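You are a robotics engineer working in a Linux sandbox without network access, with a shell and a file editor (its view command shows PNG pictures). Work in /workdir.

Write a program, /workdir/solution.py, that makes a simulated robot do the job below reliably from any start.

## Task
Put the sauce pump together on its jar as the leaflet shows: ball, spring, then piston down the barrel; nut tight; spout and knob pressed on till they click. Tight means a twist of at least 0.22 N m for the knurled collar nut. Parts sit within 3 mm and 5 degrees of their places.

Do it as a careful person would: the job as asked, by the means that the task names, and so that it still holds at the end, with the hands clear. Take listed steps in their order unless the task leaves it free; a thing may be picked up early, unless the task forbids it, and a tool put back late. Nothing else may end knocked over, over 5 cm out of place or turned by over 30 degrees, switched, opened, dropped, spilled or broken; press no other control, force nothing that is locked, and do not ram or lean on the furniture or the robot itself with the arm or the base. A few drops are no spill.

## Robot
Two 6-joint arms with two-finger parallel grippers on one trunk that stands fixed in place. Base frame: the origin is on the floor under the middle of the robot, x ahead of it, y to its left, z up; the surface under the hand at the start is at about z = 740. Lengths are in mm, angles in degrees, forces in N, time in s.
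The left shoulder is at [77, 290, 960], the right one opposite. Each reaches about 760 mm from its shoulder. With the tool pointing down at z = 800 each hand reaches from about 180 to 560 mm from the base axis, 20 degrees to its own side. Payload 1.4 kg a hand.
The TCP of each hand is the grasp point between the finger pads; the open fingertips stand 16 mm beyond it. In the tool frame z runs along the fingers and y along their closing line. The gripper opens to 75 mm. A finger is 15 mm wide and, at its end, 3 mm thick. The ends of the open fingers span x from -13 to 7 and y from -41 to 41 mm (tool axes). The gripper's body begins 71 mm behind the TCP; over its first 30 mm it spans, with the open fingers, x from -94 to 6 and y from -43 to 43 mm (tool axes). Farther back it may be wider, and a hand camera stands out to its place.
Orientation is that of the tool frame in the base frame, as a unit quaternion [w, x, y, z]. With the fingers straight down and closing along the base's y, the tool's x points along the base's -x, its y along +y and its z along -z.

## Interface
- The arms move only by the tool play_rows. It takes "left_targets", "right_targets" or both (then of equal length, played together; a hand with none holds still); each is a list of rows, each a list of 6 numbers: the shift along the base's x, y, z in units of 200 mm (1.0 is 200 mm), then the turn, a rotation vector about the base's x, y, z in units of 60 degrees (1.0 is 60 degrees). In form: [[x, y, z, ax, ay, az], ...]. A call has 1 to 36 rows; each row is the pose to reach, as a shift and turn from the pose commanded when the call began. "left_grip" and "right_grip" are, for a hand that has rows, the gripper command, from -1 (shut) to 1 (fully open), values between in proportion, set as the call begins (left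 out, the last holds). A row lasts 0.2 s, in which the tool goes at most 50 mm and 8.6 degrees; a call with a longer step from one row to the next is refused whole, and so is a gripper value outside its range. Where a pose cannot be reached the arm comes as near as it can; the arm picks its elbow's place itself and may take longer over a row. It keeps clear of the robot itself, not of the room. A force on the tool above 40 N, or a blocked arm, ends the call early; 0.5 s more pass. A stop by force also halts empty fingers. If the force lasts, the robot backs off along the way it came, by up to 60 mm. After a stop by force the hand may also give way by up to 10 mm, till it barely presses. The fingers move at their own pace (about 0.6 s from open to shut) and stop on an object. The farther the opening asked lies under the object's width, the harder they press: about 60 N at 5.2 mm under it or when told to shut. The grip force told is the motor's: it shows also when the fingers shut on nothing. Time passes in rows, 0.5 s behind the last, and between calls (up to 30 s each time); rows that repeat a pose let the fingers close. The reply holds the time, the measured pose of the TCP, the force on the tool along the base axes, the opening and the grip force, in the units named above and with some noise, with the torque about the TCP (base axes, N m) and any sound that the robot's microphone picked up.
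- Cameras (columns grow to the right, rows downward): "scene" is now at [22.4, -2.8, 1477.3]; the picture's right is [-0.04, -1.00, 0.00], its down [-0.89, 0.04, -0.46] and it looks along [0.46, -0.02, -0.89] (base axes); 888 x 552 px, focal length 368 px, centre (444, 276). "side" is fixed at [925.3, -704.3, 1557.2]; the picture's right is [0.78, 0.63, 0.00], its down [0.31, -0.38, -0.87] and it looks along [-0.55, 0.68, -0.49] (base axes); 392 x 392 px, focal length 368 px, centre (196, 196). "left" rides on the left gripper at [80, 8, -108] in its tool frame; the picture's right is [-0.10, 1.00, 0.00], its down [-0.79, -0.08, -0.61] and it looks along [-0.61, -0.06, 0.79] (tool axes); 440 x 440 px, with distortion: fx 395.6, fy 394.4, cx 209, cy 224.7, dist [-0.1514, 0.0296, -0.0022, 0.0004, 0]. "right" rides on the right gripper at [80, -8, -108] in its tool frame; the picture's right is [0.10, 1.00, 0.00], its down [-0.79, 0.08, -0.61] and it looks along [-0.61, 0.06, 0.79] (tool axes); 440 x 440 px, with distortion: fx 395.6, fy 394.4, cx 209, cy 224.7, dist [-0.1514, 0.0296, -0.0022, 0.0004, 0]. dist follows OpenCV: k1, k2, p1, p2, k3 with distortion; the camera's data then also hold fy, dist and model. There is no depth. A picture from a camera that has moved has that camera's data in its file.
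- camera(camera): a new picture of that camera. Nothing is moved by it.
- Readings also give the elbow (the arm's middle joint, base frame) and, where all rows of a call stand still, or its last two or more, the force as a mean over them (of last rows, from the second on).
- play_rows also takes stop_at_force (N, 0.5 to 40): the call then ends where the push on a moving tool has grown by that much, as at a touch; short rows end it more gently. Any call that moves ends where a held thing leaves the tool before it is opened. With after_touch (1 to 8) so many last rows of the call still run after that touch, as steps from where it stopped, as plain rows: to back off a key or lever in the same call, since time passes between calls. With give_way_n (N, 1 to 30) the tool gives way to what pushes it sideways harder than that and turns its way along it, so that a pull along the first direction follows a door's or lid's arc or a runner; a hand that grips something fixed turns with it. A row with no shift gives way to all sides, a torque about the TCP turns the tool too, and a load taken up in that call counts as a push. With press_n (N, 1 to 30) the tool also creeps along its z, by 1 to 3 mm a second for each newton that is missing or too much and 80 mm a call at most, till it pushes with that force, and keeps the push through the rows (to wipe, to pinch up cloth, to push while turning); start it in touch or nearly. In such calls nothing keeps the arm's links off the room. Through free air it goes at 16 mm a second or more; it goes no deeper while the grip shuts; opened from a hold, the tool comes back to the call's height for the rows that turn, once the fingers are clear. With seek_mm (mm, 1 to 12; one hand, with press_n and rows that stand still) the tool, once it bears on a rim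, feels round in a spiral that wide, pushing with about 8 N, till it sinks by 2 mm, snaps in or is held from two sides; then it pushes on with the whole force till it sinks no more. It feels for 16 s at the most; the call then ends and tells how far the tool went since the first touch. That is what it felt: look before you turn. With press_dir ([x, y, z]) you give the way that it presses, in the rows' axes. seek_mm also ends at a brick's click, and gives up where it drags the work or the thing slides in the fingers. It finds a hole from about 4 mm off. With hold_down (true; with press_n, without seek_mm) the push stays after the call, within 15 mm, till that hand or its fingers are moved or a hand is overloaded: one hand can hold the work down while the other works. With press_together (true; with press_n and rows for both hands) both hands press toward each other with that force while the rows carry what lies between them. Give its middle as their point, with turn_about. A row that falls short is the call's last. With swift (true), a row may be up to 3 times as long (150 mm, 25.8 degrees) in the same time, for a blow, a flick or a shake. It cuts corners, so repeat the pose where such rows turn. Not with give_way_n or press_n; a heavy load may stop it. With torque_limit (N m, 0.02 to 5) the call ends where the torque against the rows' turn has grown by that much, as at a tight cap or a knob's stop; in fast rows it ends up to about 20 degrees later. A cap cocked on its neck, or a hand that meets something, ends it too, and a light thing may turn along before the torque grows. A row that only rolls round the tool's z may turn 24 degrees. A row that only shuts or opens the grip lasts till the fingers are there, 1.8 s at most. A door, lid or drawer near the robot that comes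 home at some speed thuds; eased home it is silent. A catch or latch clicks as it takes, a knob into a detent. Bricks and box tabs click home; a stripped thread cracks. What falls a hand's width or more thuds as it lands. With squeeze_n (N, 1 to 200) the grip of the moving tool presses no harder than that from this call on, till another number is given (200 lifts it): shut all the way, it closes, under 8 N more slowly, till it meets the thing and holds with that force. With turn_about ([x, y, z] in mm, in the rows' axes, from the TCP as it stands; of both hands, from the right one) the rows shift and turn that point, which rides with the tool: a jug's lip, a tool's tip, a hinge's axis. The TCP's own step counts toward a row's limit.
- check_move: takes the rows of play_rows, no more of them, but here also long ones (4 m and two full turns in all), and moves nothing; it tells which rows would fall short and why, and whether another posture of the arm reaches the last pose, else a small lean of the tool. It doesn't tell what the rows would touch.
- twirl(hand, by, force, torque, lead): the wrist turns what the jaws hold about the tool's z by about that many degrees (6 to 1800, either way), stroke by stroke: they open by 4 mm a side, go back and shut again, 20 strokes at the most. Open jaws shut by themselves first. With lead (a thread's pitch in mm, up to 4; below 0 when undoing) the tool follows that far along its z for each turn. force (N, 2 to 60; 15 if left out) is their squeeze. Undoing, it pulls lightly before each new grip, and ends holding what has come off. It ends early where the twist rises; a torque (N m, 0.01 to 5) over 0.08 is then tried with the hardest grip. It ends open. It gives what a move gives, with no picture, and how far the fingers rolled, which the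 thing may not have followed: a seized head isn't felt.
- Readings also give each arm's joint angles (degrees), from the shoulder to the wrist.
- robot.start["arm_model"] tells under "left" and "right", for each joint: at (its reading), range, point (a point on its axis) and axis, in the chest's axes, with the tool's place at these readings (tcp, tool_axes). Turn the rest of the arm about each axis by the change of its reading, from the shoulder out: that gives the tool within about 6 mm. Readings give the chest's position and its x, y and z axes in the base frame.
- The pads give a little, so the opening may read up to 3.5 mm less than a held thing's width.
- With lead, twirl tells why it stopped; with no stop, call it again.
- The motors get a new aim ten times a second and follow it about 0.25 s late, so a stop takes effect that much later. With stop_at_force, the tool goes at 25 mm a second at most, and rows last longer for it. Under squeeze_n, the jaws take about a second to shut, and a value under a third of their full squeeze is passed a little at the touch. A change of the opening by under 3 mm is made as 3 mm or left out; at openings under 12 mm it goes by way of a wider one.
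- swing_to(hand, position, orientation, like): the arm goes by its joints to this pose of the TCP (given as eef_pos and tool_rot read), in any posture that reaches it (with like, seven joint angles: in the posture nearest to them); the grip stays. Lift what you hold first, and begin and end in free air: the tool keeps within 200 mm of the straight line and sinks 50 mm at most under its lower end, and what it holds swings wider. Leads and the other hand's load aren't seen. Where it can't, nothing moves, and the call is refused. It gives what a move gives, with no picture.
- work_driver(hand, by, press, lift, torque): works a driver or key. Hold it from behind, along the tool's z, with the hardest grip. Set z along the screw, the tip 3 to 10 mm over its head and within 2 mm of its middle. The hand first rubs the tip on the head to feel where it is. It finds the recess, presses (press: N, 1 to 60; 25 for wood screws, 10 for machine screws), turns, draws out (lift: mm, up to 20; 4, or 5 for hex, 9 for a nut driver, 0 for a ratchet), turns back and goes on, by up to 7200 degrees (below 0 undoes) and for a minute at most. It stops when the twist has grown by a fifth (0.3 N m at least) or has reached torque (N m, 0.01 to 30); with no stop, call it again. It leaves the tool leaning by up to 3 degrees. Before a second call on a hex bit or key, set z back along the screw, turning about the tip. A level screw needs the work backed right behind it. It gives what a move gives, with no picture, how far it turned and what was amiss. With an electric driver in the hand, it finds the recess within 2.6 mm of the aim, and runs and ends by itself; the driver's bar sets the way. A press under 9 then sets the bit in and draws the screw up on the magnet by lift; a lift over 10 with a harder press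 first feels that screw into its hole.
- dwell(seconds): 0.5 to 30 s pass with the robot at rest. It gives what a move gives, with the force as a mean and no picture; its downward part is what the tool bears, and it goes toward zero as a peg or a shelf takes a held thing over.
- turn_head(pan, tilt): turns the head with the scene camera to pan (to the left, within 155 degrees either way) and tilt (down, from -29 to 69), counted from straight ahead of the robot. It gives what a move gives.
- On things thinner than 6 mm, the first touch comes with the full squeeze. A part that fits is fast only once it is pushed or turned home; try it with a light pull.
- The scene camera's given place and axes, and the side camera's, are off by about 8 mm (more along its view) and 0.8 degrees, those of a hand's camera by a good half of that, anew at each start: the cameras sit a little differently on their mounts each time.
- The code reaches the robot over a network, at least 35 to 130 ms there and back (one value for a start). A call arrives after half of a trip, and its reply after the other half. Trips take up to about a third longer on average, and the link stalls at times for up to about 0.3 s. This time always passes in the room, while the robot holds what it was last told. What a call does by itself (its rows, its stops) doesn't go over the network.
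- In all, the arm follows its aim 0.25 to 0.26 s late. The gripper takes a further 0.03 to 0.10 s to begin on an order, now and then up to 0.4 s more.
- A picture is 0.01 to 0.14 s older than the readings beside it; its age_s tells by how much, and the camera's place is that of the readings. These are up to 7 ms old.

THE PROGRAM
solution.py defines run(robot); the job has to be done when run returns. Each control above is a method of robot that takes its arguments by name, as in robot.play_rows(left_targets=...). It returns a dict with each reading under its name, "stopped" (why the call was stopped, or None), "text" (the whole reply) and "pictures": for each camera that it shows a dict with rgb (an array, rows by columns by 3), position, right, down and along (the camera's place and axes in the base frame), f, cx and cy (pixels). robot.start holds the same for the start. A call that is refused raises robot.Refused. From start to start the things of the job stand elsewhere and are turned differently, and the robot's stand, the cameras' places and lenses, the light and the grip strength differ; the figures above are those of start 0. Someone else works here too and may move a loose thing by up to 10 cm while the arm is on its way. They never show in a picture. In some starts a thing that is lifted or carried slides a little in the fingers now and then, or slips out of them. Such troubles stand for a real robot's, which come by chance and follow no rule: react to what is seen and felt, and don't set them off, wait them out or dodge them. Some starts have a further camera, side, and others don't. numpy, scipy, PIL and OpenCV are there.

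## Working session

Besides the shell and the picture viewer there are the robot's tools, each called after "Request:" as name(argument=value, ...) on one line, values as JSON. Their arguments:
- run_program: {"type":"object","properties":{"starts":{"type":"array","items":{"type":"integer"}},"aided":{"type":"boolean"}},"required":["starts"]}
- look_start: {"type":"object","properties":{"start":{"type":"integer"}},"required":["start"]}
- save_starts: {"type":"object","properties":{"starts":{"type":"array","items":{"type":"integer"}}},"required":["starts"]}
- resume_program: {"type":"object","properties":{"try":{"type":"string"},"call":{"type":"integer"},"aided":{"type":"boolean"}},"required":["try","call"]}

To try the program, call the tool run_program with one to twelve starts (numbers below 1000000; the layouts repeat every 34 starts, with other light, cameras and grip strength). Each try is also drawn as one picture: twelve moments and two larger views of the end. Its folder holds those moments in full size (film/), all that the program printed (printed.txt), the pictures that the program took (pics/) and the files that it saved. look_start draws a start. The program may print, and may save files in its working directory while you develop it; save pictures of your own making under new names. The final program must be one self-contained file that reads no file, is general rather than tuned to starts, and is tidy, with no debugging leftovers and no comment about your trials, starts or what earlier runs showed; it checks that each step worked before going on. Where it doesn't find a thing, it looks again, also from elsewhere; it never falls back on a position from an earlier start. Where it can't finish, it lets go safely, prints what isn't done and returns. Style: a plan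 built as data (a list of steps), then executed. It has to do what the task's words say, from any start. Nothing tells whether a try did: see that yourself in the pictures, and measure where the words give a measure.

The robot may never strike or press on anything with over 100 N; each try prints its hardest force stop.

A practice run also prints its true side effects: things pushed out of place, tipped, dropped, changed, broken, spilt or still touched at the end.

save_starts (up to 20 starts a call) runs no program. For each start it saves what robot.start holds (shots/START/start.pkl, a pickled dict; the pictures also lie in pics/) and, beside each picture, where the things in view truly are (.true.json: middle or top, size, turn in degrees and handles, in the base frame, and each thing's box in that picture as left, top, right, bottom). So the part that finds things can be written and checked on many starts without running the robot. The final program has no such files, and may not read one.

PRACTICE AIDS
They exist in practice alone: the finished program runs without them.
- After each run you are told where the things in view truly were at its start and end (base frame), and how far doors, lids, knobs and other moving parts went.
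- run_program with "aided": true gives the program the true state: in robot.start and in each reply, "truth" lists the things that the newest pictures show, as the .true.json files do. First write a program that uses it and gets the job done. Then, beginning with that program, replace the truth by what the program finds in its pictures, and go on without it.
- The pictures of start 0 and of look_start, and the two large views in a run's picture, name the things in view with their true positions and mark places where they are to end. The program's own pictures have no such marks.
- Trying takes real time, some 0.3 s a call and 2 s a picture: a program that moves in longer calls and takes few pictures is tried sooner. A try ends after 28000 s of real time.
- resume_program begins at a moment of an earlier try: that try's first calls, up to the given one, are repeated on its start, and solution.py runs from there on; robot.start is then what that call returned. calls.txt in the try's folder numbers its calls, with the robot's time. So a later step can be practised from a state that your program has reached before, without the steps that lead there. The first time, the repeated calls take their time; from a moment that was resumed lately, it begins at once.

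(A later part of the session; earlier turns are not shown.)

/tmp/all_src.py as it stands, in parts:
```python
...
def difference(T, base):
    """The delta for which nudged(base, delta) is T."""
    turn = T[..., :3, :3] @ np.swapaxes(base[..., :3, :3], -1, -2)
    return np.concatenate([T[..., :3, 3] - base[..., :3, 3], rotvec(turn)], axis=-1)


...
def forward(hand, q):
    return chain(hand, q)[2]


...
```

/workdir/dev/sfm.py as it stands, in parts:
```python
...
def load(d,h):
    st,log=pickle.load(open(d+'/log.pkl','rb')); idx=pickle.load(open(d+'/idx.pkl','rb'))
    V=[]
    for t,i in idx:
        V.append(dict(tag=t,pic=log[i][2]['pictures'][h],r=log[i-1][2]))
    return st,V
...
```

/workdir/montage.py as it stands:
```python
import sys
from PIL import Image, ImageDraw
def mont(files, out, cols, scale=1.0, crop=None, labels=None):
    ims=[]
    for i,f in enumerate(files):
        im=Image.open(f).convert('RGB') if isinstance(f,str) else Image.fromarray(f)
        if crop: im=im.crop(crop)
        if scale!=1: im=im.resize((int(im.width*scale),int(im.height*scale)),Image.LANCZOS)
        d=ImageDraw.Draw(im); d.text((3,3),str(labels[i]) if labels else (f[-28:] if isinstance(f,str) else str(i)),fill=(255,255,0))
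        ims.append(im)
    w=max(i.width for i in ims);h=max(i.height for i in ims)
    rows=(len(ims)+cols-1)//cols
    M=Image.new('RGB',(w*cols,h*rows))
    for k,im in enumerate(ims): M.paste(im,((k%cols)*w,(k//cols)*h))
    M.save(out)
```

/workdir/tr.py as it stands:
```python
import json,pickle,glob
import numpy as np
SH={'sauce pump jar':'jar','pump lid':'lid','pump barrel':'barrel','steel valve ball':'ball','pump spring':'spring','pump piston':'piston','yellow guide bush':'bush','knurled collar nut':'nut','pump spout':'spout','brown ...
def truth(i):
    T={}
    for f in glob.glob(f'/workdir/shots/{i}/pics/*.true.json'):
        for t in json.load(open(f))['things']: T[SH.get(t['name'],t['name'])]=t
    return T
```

```bash
cd /workdir && cat > /tmp/a.py <<'E'
import pickle,numpy as np
np.set_printoptions(precision=2,suppress=True,linewidth=170)
for s in (2,15):
    log=pickle.load(open(f'runs/011_start{s}/fr.pkl','rb'))
    print('start',s)
    pq=None
    for i,(tag,qs,q,F,M,t,ja) in enumerate(log):
        if s==2 and i<55 or (s==15 and i>=55):
            print(tag,'%.1f'%t,'dcmd',qs[-1]-log[0 if i<55 else 55][1][-1],'err',q-qs[-1],np.array(F))
E
python3 /tmp/a.py
```

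```text
start 2
go 3.4 dcmd [0. 0. 0. 0. 0. 0.] err [ 0.16  0.05  0.12  0.28 -0.18 -0.29] [-1.9  0.9 -0.9]
loop 4.2 dcmd [ 0.15  0.15 -0.15  0.15  0.15  0.15] err [ 0.15 -0.14  0.37 -0.03 -0.28 -0.22] [-2.6  0.8 -1.4]
loop 5.1 dcmd [ 0.3  0.3 -0.3  0.3  0.3  0.3] err [ 0.05 -0.2   0.41 -0.16 -0.46 -0.41] [-1.6  0.3 -0.7]
loop 5.9 dcmd [ 0.45  0.45 -0.45  0.45  0.45  0.45] err [-0.09 -0.25  0.43 -0.21 -0.17 -0.2 ] [ 3.1 -1.3  1.8]
loop 6.8 dcmd [ 0.6  0.6 -0.6  0.6  0.6  0.6] err [-0.04 -0.3   0.46 -0.23 -0.41 -0.41] [-0.4 -1.4 -0.2]
loop 7.6 dcmd [ 0.75  0.75 -0.75  0.75  0.75  0.75] err [-0.16 -0.42  0.52 -0.24 -0.19 -0.43] [ 2.2 -1.7  0.8]
loop 8.4 dcmd [ 0.9  0.9 -0.9  0.9  0.9  0.9] err [-0.18 -0.54  0.64 -0.37 -0.17 -0.26] [-0.5 -0.3 -0.5]
loop 9.3 dcmd [ 1.05  1.05 -1.05  1.05  1.05  1.05] err [-0.36 -0.56  0.81 -0.56  0.24 -0.04] [-1.9  2.  -1.1]
loop 10.1 dcmd [ 1.2  1.2 -1.2  1.2  1.2  1.2] err [-0.31 -0.57  0.85 -0.65  0.03 -0.14] [-2.  -0.6 -2.2]
loop 11.0 dcmd [ 1.05  1.05 -1.05  1.05  1.05  1.05] err [-0.36 -0.43  0.69 -0.46  0.22 -0.04] [-3.2  2.7 -3.1]
loop 11.8 dcmd [ 0.9  0.9 -0.9  0.9  0.9  0.9] err [-0.02 -0.22  0.27 -0.13  0.17 -0.02] [ 2.8 -2.8  1.5]
loop 12.7 dcmd [ 0.75  0.75 -0.75  0.75  0.75  0.75] err [-0.16 -0.08  0.17 -0.    0.4   0.16] [-0.3  0.9 -0.1]
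loop 13.5 dcmd [ 0.6  0.6 -0.6  0.6  0.6  0.6] err [-0.02  0.05 -0.03  0.18  0.39  0.11] [-1.1  0.7 -1. ]
loop 14.3 dcmd [ 0.45  0.45 -0.45  0.45  0.45  0.45] err [ 0.05  0.25 -0.29  0.33  0.2   0.2 ] [ 1.   0.9 -0.1]
loop 15.3 dcmd [ 0.3  0.3 -0.3  0.3  0.3  0.3] err [ 0.03  0.28 -0.09 -0.03  0.27  0.14] [-4.4  2.2 -3. ]
loop 16.1 dcmd [ 0.15  0.15 -0.15  0.15  0.15  0.15] err [ 0.14  0.34 -0.22  0.16  0.33  0.35] [ 4.8 -3.2  2. ]
loop 16.9 dcmd [ 0.  0.  0.  0.  0. -0.] err [ 0.03  0.47 -0.29  0.23  0.38  0.3 ] [ 1.7 -0.2  0.7]
loop 17.8 dcmd [-0.15 -0.15  0.15 -0.15 -0.15 -0.15] err [ 0.23  0.3  -0.07  0.04  0.11  0.02] [-3.6  1.6 -3.2]
loop 18.8 dcmd [-0.3 -0.3  0.3 -0.3 -0.3 -0.3] err [ 0.05  0.39 -0.27  0.24  0.09  0.06] [ 6.3 -2.9  2.2]
loop 19.6 dcmd [-0.45 -0.45  0.45 -0.45 -0.45 -0.45] err [-0.03  0.52 -0.33  0.29  0.31  0.28] [1.8 0.  0.2]
loop 20.5 dcmd [-0.6 -0.6  0.6 -0.6 -0.6 -0.6] err [ 0.03  0.37 -0.09 -0.03  0.3   0.31] [ 0.8 -0.6  0.6]
loop 21.3 dcmd [-0.75 -0.75  0.75 -0.75 -0.75 -0.75] err [ 0.12  0.36 -0.09  0.03 -0.08  0.16] [-0.1 -0.6  0.6]
loop 22.1 dcmd [-0.9 -0.9  0.9 -0.9 -0.9 -0.9] err [ 0.07  0.47 -0.4   0.39  0.22  0.22] [ 1.2 -0.3  0.9]
loop 23.0 dcmd [-1.05 -1.05  1.05 -1.05 -1.05 -1.05] err [ 0.23 -0.02  0.23 -0.02 -0.02 -0.05] [ 2.1 -0.5  0.3]
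loop 23.8 dcmd [-1.2 -1.2  1.2 -1.2 -1.2 -1.2] err [0.02 0.22 0.01 0.13 0.22 0.09] [ 2.6 -0.7  2.2]
loop 24.6 dcmd [-1.05 -1.05  1.05 -1.05 -1.05 -1.05] err [ 0.01  0.03  0.22 -0.03  0.14 -0.1 ] [ 1.9 -0.7  1.3]
loop 25.5 dcmd [-0.9 -0.9  0.9 -0.9 -0.9 -0.9] err [ 0.01 -0.13  0.04  0.19 -0.05 -0.25] [-2.5  0.5 -1.2]
loop 26.3 dcmd [-0.75 -0.75  0.75 -0.75 -0.75 -0.75] err [ 0.02 -0.28  0.23 -0.02 -0.22 -0.32] [0.9 0.2 0.1]
loop 27.2 dcmd [-0.6 -0.6  0.6 -0.6 -0.6 -0.6] err [-0.08 -0.38  0.35 -0.16 -0.26 -0.43] [-0.6 -0.5  0.2]
loop 28.0 dcmd [-0.45 -0.45  0.45 -0.45 -0.45 -0.45] err [-0.05 -0.34  0.21 -0.06 -0.19 -0.34] [ 0.4 -0.4  0.7]
loop 28.9 dcmd [-0.3 -0.3  0.3 -0.3 -0.3 -0.3] err [-0.27 -0.25  0.19 -0.07  0.01 -0.48] [-1.4  0.3 -0.8]
loop 29.7 dcmd [-0.15 -0.15  0.15 -0.15 -0.15 -0.15] err [-0.18 -0.22  0.22 -0.15 -0.1  -0.14] [-1.8  0.9 -0.6]
loop 30.5 dcmd [ 0.  0.  0.  0.  0. -0.] err [-0.4  -0.26  0.09  0.01  0.01 -0.18] [-2.9  2.9 -2.5]
plain 31.6 dcmd [ 1.14 -0.43 -0.37 -0.75  0.61 -1.61] err [-0.15  0.21 -0.04  0.16 -0.07 -0.03] [ 0.5 -0.4 -0.3]
plain 32.6 dcmd [ 1.22 -0.53  0.22 -0.17  1.02 -1.44] err [-0.06  0.23 -0.43  0.09 -0.39 -0.12] [-0.4  0.5  0. ]
plain 33.7 dcmd [-0.23 -0.27  0.79 -0.77 -0.12 -0.61] err [-0.04  0.02 -0.55  0.34  0.42  0.08] [ 2.3 -0.7  2.2]
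plain 34.7 dcmd [ 0.03  0.41 -0.77  0.8   0.63  0.35] err [-0.06 -0.04  0.15 -0.22 -0.07 -0.41] [-2.2  0.6 -1.3]
plain 35.7 dcmd [ 0.63 -0.48 -0.09 -0.66 -0.19  0.37] err [-0.25  0.63 -0.5   0.35  0.19 -0.26] [ 2.  -1.1  1.1]
plain 36.8 dcmd [-0.48 -0.28 -0.48 -0.59 -0.47 -0.01] err [ 0.27  0.38 -0.05  0.28 -0.04 -0.12] [-4.5  1.4 -2.4]
plain 37.9 dcmd [-0.78  0.16  1.16  0.52 -0.13 -0.62] err [ 0.21 -0.13 -0.17 -0.5  -0.06  0.03] [ 0.7 -0.1  0.9]
plain 38.9 dcmd [-0.52  1.18  0.04 -0.45  0.13  1.47] err [-0.07  0.05 -0.01  0.31 -0.04 -0.42] [-1.8  0.6 -1.9]
dither 41.5 dcmd [ 0.08  0.43  0.21 -0.25 -0.8  -0.24] err [-0.19 -0.07  0.03  0.23  0.19 -0.01] [-3.1  1.5 -1.7]
dither 44.2 dcmd [-0.15  0.41  0.59  0.65  0.2   0.62] err [-0.05 -0.32  0.39 -0.03  0.01 -0.09] [-1.  -0.1 -0.5]
dither 46.8 dcmd [-0.53  0.88  0.36 -0.21  0.34 -0.05] err [-0.07  0.01 -0.07  0.03 -0.    0.07] [ 0.  -0.4 -0.7]
dither 49.4 dcmd [ 0.79  1.06  1.53 -0.98 -1.01 -0.35] err [ 0.   -0.11 -0.03  0.16  0.02 -0.06] [-0.4  0.1  0.1]
dither 52.2 dcmd [ 0.11  0.61  0.22 -1.42 -0.21  0.58] err [-0.15 -0.17  0.13  0.07  0.14 -0.14] [-0.6  1.2  0. ]
dither 54.9 dcmd [ 0.16  0.53 -0.16 -0.14  0.13  0.29] err [ 0.13 -0.01  0.26 -0.15 -0.2  -0.13] [-6.   2.5 -3.1]
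dither 57.5 dcmd [ 0.14  0.08 -0.47  0.26  0.09  0.79] err [ 0.06  0.02  0.07  0.1  -0.06 -0.1 ] [-0.9  1.1 -0.9]
dither 60.2 dcmd [ 0.84  0.13 -0.26 -0.45  0.3   0.05] err [-0.04 -0.01  0.17 -0.01 -0.14 -0.03] [ 2.5 -1.1  0.8]
dither2 64.0 dcmd [-0.24  0.03 -0.43  0.49 -0.31  0.86] err [-0.03  0.28 -0.15  0.02  0.12  0.02] [-0.3  0.3 -0.5]
dither2 67.8 dcmd [ 0.28  0.42 -0.77  0.12  0.52 -0.67] err [-0.   -0.12  0.28 -0.06 -0.22 -0.01] [-0.1  0.8 -1.4]
dither2 71.9 dcmd [-0.19  0.02 -0.96  0.22  0.59 -0.6 ] err [-0.05  0.12 -0.23  0.21 -0.18 -0.1 ] [0.5 0.6 0. ]
dither2 75.7 dcmd [ 0.25 -0.92 -0.03 -1.13  0.78  0.29] err [-0.11  0.06 -0.08  0.13 -0.14  0.05] [ 0.8 -0.2  0.3]
dither2 79.5 dcmd [-0.02 -0.54  0.89  1.38 -1.3   0.87] err [-0.11 -0.06  0.17  0.11  0.12  0.2 ] [-1.8 -0.6 -0.4]
dither2 83.3 dcmd [ 1.14  0.24 -0.84  0.6  -0.13 -0.42] err [-0.12  0.12  0.   -0.09  0.04  0.09] [ 0.6  0.1 -0.6]
start 15
go 88.2 dcmd [0. 0. 0. 0. 0. 0.] err [-0.3   0.59 -0.61  0.06  0.01 -0.03] [3.2 0.1 0.1]
loop 89.1 dcmd [ 0.15  0.15 -0.15  0.15  0.15  0.15] err [-0.29  0.11 -0.12 -0.1  -0.15 -0.1 ] [1.4 0.3 0.3]
loop 89.9 dcmd [ 0.3  0.3 -0.3  0.3  0.3  0.3] err [-0.33 -0.11  0.12 -0.28 -0.07 -0.17] [-2.   0.6 -0.7]
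loop 90.8 dcmd [ 0.45  0.45 -0.45  0.45  0.45  0.45] err [-0.17 -0.26  0.32 -0.26 -0.1  -0.06] [-0.5 -0.4 -0.8]
loop 91.7 dcmd [ 0.6  0.6 -0.6  0.6  0.6  0.6] err [-0.52 -0.32  0.38 -0.31  0.15 -0.07] [0.7 0.6 0.8]
loop 92.5 dcmd [ 0.75  0.75 -0.75  0.75  0.75  0.75] err [-0.2  -0.23  0.28 -0.23 -0.05 -0.22] [ 2.3  0.6 -0.1]
loop 93.4 dcmd [ 0.9  0.9 -0.9  0.9  0.9  0.9] err [-0.1  -0.16  0.2  -0.02 -0.19 -0.16] [-5.  -0.5 -1.4]
loop 94.2 dcmd [ 1.05  1.05 -1.05  1.05  1.05  1.05] err [-0.2  -0.41  0.45 -0.29 -0.23 -0.25] [-0.6 -0.2 -0.2]
loop 95.2 dcmd [ 1.2  1.2 -1.2  1.2  1.2  1.2] err [-0.3  -0.58  0.6  -0.44  0.02  0.09] [-1.4  0.3 -0.5]
loop 96.0 dcmd [ 1.05  1.05 -1.05  1.05  1.05  1.05] err [-0.19 -0.42  0.44 -0.28  0.16  0.14] [-1.2 -0.4  0.2]
loop 96.9 dcmd [ 0.9  0.9 -0.9  0.9  0.9  0.9] err [-0.15 -0.26  0.29 -0.13  0.33  0.29] [-0.1 -0.3 -0.1]
loop 97.7 dcmd [ 0.75  0.75 -0.75  0.75  0.75  0.75] err [-0.07 -0.06  0.11  0.01  0.11  0.22] [-1.7  0.3 -2. ]
loop 98.6 dcmd [ 0.6  0.6 -0.6  0.6  0.6  0.6] err [ 0.02  0.08 -0.03  0.16  0.26  0.3 ] [-0.3  0.9  0.2]
loop 99.5 dcmd [ 0.45  0.45 -0.45  0.45  0.45  0.45] err [ 0.13  0.05  0.06 -0.09  0.25  0.17] [-3.9  0.5 -1.2]
loop 100.3 dcmd [ 0.3  0.3 -0.3  0.3  0.3  0.3] err [ 0.35  0.17 -0.16  0.18 -0.09  0.2 ] [ 3.1 -0.1  0.4]
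loop 101.2 dcmd [ 0.15  0.15 -0.15  0.15  0.15  0.15] err [ 0.12  0.11  0.11 -0.    0.22  0.36] [2.  1.1 0. ]
loop 102.0 dcmd [-0.  0.  0.  0. -0.  0.] err [ 0.31  0.04  0.03 -0.03 -0.07 -0.05] [1.4 0.  0.7]
loop 103.0 dcmd [-0.15 -0.15  0.15 -0.15 -0.15 -0.15] err [ 0.21  0.23 -0.16  0.12  0.13  0.22] [0.3 0.6 0.3]
loop 103.8 dcmd [-0.3 -0.3  0.3 -0.3 -0.3 -0.3] err [ 0.35  0.2   0.02 -0.09  0.01  0.19] [5.  0.4 0.7]
loop 104.8 dcmd [-0.45 -0.45  0.45 -0.45 -0.45 -0.45] err [ 0.27  0.14  0.05 -0.02 -0.06  0.25] [5.  0.5 0.8]
loop 105.6 dcmd [-0.6 -0.6  0.6 -0.6 -0.6 -0.6] err [ 0.33  0.3  -0.11  0.13  0.1   0.38] [2.2 1.3 0.6]
loop 106.5 dcmd [-0.75 -0.75  0.75 -0.75 -0.75 -0.75] err [ 0.06  0.35 -0.27  0.27  0.27  0.26] [ 0.6  1.1 -0.3]
loop 107.3 dcmd [-0.9 -0.9  0.9 -0.9 -0.9 -0.9] err [ 0.11  0.24 -0.26  0.19  0.3   0.41] [1.6 0.4 0.4]
loop 108.2 dcmd [-1.05 -1.05  1.05 -1.05 -1.05 -1.05] err [0.22 0.01 0.03 0.06 0.03 0.08] [-1.1  1.4 -0.9]
loop 109.0 dcmd [-1.2 -1.2  1.2 -1.2 -1.2 -1.2] err [ 0.22  0.21 -0.07  0.11  0.18  0.14] [-0.5  0.2  0. ]
loop 109.8 dcmd [-1.05 -1.05  1.05 -1.05 -1.05 -1.05] err [ 0.19 -0.03  0.16 -0.13  0.01 -0.01] [0.  0.2 0.1]
loop 110.7 dcmd [-0.9 -0.9  0.9 -0.9 -0.9 -0.9] err [-0.06 -0.08  0.23 -0.19  0.01 -0.08] [-2.5 -0.2 -1.1]
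loop 111.5 dcmd [-0.75 -0.75  0.75 -0.75 -0.75 -0.75] err [ 0.01 -0.26  0.36 -0.31 -0.16 -0.1 ] [-1.  -1.3 -1. ]
loop 112.4 dcmd [-0.6 -0.6  0.6 -0.6 -0.6 -0.6] err [-0.18  0.09  0.04 -0.04 -0.01 -0.02] [-2.3 -0.5 -0.7]
loop 113.2 dcmd [-0.45 -0.45  0.45 -0.45 -0.45 -0.45] err [-0.14 -0.09  0.19 -0.16 -0.18 -0.13] [-1.9 -0.7 -1.5]
loop 114.1 dcmd [-0.3 -0.3  0.3 -0.3 -0.3 -0.3] err [-0.26 -0.23  0.32 -0.31  0.03 -0.13] [-0.9  0.1  0.5]
loop 114.9 dcmd [-0.15 -0.15  0.15 -0.15 -0.15 -0.15] err [-0.12 -0.19  0.2  -0.05 -0.13 -0.21] [ 1.4 -0.3  0.4]
loop 115.8 dcmd [-0.  0.  0.  0. -0.  0.] err [ 0.12 -0.36  0.38 -0.19 -0.34 -0.4 ] [ 0.8 -0.8 -0.1]
plain 116.8 dcmd [-0.86  0.39  0.55 -0.44  0.36 -0.8 ] err [ 0.1  -0.14 -0.14  0.15 -0.09  0.39] [0.  0.3 1.5]
plain 117.9 dcmd [ 0.56  0.03 -0.13 -0.07  0.61  0.53] err [-0.36  0.13  0.42 -0.02 -0.13 -0.19] [ 0.2 -1.1 -0.7]
plain 118.9 dcmd [0.37 0.1  0.05 0.43 0.16 0.48] err [-0.1   0.03  0.21 -0.34  0.1   0.05] [ 3.  -0.8 -0.5]
plain 120.1 dcmd [-0.22 -1.7   0.73  1.53  0.31 -0.07] err [ 0.04  0.35 -0.13 -0.16  0.07  0.09] [-1.8 -0.1 -1.3]
plain 121.2 dcmd [-0.1  -0.08  0.01 -0.79 -0.36 -0.7 ] err [ 0.02 -0.25  0.23  0.11  0.16  0.49] [-0.2 -0.1 -0.3]
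plain 122.3 dcmd [ 0.17 -0.21  0.35 -0.12  0.69  0.15] err [-0.17 -0.13 -0.14 -0.08 -0.16 -0.21] [1.4 0.2 0.8]
plain 123.3 dcmd [ 1.53 -1.33 -0.45  0.63  1.77 -0.17] err [-0.13  0.16  0.4  -0.32 -0.08  0.07] [-3.1 -0.9 -2.3]
plain 124.4 dcmd [ 0.03 -0.16  0.93 -0.2   0.48 -0.22] err [ 0.09 -0.46  0.05 -0.06  0.39  0.01] [-0.4  0.1  1.1]
dither 127.1 dcmd [-0.89  0.22  0.35  0.91 -0.08 -0.43] err [ 0.03 -0.01  0.1  -0.14  0.09  0.15] [ 0.2 -0.2  0.1]
dither 129.8 dcmd [ 0.39  0.17  0.2  -0.05  0.81  0.26] err [-0.14 -0.01  0.03  0.    0.12  0.08] [-0.8 -0.1  0.2]
dither 132.4 dcmd [ 1.33  0.78  0.46 -1.14  0.42  0.29] err [-0.13 -0.01  0.04 -0.02  0.16  0.18] [0.6 0.5 0.3]
dither 135.1 dcmd [ 0.57  0.73 -0.28  0.58 -0.39  1.37] err [-0.03 -0.   -0.02 -0.02 -0.04  0.13] [-0.5 -0.8  0.6]
dither 137.7 dcmd [-0.93 -1.23 -1.16 -0.62 -0.78  1.37] err [-0.    0.08  0.    0.11  0.05  0.07] [-1.4  0.5 -0.6]
dither 140.4 dcmd [-0.23 -0.94  0.78 -0.41 -0.87  0.61] err [ 0.04  0.02  0.04  0.02 -0.12 -0.03] [ 0.8 -0.3  0.4]
dither 143.1 dcmd [ 0.44 -0.3   0.99  0.09  1.13  0.35] err [-0.01 -0.07  0.06  0.01  0.04  0.02] [ 0.5 -0.3  0.3]
dither 145.7 dcmd [ 1.09  0.08 -0.85  1.71 -0.38 -0.14] err [-0.04 -0.05  0.03  0.06  0.04  0.07] [-0.3  0.4 -0.7]
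dither2 149.6 dcmd [-0.49 -0.14  0.17  0.14  0.46  1.25] err [-0.03 -0.01 -0.01 -0.11 -0.13  0.05] [ 2.1  0.1 -0.6]
dither2 153.4 dcmd [-0.08 -0.86 -0.83 -0.47 -1.17  0.58] err [-0.14  0.09  0.02 -0.17  0.02  0.21] [ 0.7 -0.6 -0.1]
dither2 157.2 dcmd [-0.35 -0.22 -0.   -0.98 -0.6   0.47] err [ 0.05 -0.07  0.15 -0.09 -0.08 -0.04] [ 0.5 -0.4  0.5]
dither2 161.1 dcmd [ 0.43 -0.31  1.27 -0.91 -0.24 -0.16] err [-0.07  0.05  0.07 -0.01  0.29  0.16] [0.9 0.2 0.1]
dither2 165.0 dcmd [-1.96  1.36  0.26 -0.73  1.44  0.41] err [ 0.12  0.18 -0.21  0.19 -0.22 -0.1 ] [-0.4  0.2 -0.5]
dither2 168.8 dcmd [ 0.3  -0.42  0.07 -1.07  0.56 -0.26] err [-0.02  0.08  0.12 -0.18 -0.03  0.06] [-1.  -0.4 -0.5]
```

```bash
cd /workdir && cat > /tmp/a.py <<'E'
exec(open('dev/lib.py').read())
for s in (2,15):
    log=pickle.load(open(f'runs/011_start{s}/fr.pkl','rb'))
    print('start',s)
    for i,(tag,qs,q,F,M,t,ja) in enumerate(log[:22] if s==2 else []):
        print(tag,'q',q,'ja',np.array(ja)[[0,1,3,4,5,6]],'perr',forward('left',q)[:3,3]-forward('left',qs[-1])[:3,3])
    for tg in ('loop','plain','dither','dither2'):
      for part in (log[:55],log[55:]):
        E=np.array([difference(forward('left',q),forward('left',qs[-1])) for (tag,qs,q,F,M,t,ja) in part if tag==tg])
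        print(tg,'mean',E.mean(0),'std',E.std(0))
E
python3 /tmp/a.py
```

```text
start 2
go q [-24.52  11.61   3.12 -44.28  -0.18  -0.29] ja [24.5 11.5 93.3 45.6 89.8 -0.3] perr [-1.1  1.4 -1.4]
loop q [-24.38  11.57   3.22 -44.45  -0.13  -0.07] ja [24.4 11.6 93.2 45.6 89.9 -0.1] perr [-1.14  0.97 -1.15]
loop q [-24.33  11.66   3.11 -44.43  -0.16  -0.11] ja [24.3 11.7 93.1 45.6 89.9 -0.1] perr [-1.28 -0.16 -0.79]
loop q [-24.32  11.77   2.98 -44.33   0.28   0.25] ja [24.3 11.8 93.  45.7 90.3  0.2] perr [-1.32 -0.5  -0.54]
loop q [-24.12  11.86   2.86 -44.2    0.19   0.19] ja [24.1 11.8 92.9 45.7 90.3  0.3] perr [-1.45 -0.63 -0.29]
loop q [-24.08  11.89   2.77 -44.05   0.56   0.32] ja [24.1 11.9 92.8 46.  90.5  0.3] perr [-1.77 -0.67  0.16]
loop q [-23.96  11.93   2.74 -44.03   0.73   0.64] ja [24.  11.9 92.8 45.9 90.7  0.7] perr [-1.89 -0.92  0.41]
loop q [-23.99  12.06   2.76 -44.08   1.29   1.01] ja [24.  12.  92.8 45.9 91.3  1.1] perr [-1.91 -1.16 -0.14]
loop q [-23.79  12.2    2.65 -44.01   1.23   1.06] ja [23.8 12.1 92.7 45.9 91.3  1. ] perr [-1.82 -1.41 -0.19]
loop q [-23.99  12.18   2.64 -43.97   1.27   1.01] ja [24.  12.1 92.7 46.  91.3  1.1] perr [-1.81 -1.26 -0.44]
loop q [-23.8   12.24   2.37 -43.79   1.07   0.88] ja [23.8 12.2 92.3 46.2 91.   0.9] perr [-0.49  0.58  0.11]
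loop q [-24.08  12.24   2.42 -43.82   1.15   0.91] ja [24.1 12.3 92.3 46.2 91.1  1. ] perr [-0.67  0.23 -0.44]
loop q [-24.09  12.21   2.37 -43.79   0.99   0.71] ja [24.1 12.3 92.3 46.3 91.   0.7] perr [-0.15  1.07 -0.39]
loop q [-24.18  12.26   2.26 -43.78   0.65   0.65] ja [24.2 12.3 92.3 46.2 90.7  0.7] perr [ 0.28  0.7  -0.44]
loop q [-24.35  12.14   2.6  -44.29   0.57   0.44] ja [24.4 12.1 92.7 45.7 90.6  0.5] perr [ 0.92  0.54 -1.29]
loop q [-24.39  12.06   2.63 -44.25   0.48   0.5 ] ja [24.4 12.  92.7 45.7 90.4  0.5] perr [ 1.06  1.37 -1.25]
loop q [-24.65  12.04   2.71 -44.34   0.38   0.3 ] ja [24.6 12.  92.7 45.7 90.3  0.3] perr [ 0.9  0.8 -1.8]
loop q [-24.6   11.71   3.08 -44.68  -0.04  -0.13] ja [24.6 11.7 93.1 45.4 90.  -0.1] perr [ 1.05  1.63 -1.65]
loop q [-24.93  11.66   3.03 -44.62  -0.21  -0.24] ja [25.  11.6 93.1 45.3 89.8 -0.2] perr [ 0.5   0.35 -1.41]
loop q [-25.16  11.64   3.12 -44.72  -0.14  -0.17] ja [25.2 11.6 93.2 45.2 89.9 -0.2] perr [ 0.56  0.27 -2.06]
loop q [-25.25  11.33   3.51 -45.19  -0.3   -0.29] ja [25.3 11.3 93.5 44.8 89.7 -0.3] perr [ 0.92  0.49 -1.92]
loop q [-25.3   11.18   3.66 -45.28  -0.83  -0.59] ja [25.3 11.2 93.5 44.9 89.2 -0.7] perr [ 0.59  0.31 -1.97]
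loop mean [-0.52  0.07 -0.57  0.1   0.03 -0.08] std [0.99 0.95 0.95 0.15 0.22 0.39]
loop mean [-0.37 -0.63 -0.34  0.01  0.08 -0.03] std [0.46 0.96 0.32 0.14 0.17 0.37]
plain mean [ 0.44 -0.24 -0.14  0.09  0.04 -0.16] std [1.21 1.15 1.84 0.28 0.38 0.29]
plain mean [-0.01 -0.4  -0.39  0.09  0.05 -0.11] std [1.15 1.03 1.78 0.21 0.31 0.32]
dither mean [-0.75  0.09 -0.2   0.06  0.07 -0.09] std [0.5  0.44 0.61 0.1  0.08 0.06]
dither mean [-0.58 -0.3  -0.37  0.02  0.15 -0.04] std [0.44 0.31 0.24 0.08 0.08 0.07]
dither2 mean [-0.43 -0.53 -0.51 -0.    0.13 -0.06] std [0.67 0.4  0.43 0.1  0.05 0.12]
dither2 mean [-0.16 -0.   -0.23  0.06  0.04 -0.01] std [0.66 0.19 0.34 0.07 0.11 0.09]
start 15
loop mean [-0.28  0.13 -0.26  0.02  0.04  0.03] std [1.02 1.21 1.27 0.16 0.24 0.37]
loop mean [-0.28 -0.04 -0.34  0.01 -0.01  0.05] std [0.44 1.12 0.29 0.12 0.2  0.39]
plain mean [ 0.15  0.11 -0.34  0.02  0.02 -0.02] std [0.77 1.7  1.37 0.28 0.26 0.32]
plain mean [-0.14 -0.3  -0.32  0.01 -0.02  0.03] std [1.1  1.05 1.56 0.18 0.29 0.36]
dither mean [-0.29  0.25 -0.49 -0.07  0.11  0.03] std [0.4  0.28 0.51 0.11 0.08 0.08]
dither mean [-0.18 -0.14 -0.15  0.01  0.04  0.05] std [0.23 0.2  0.18 0.07 0.07 0.07]
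dither2 mean [-0.1   0.07 -0.4  -0.02  0.03  0.06] std [0.35 0.37 0.43 0.15 0.07 0.09]
dither2 mean [ 0.11 -0.18 -0.33 -0.04  0.02  0.03] std [0.41 0.36 0.34 0.13 0.1  0.06]
```

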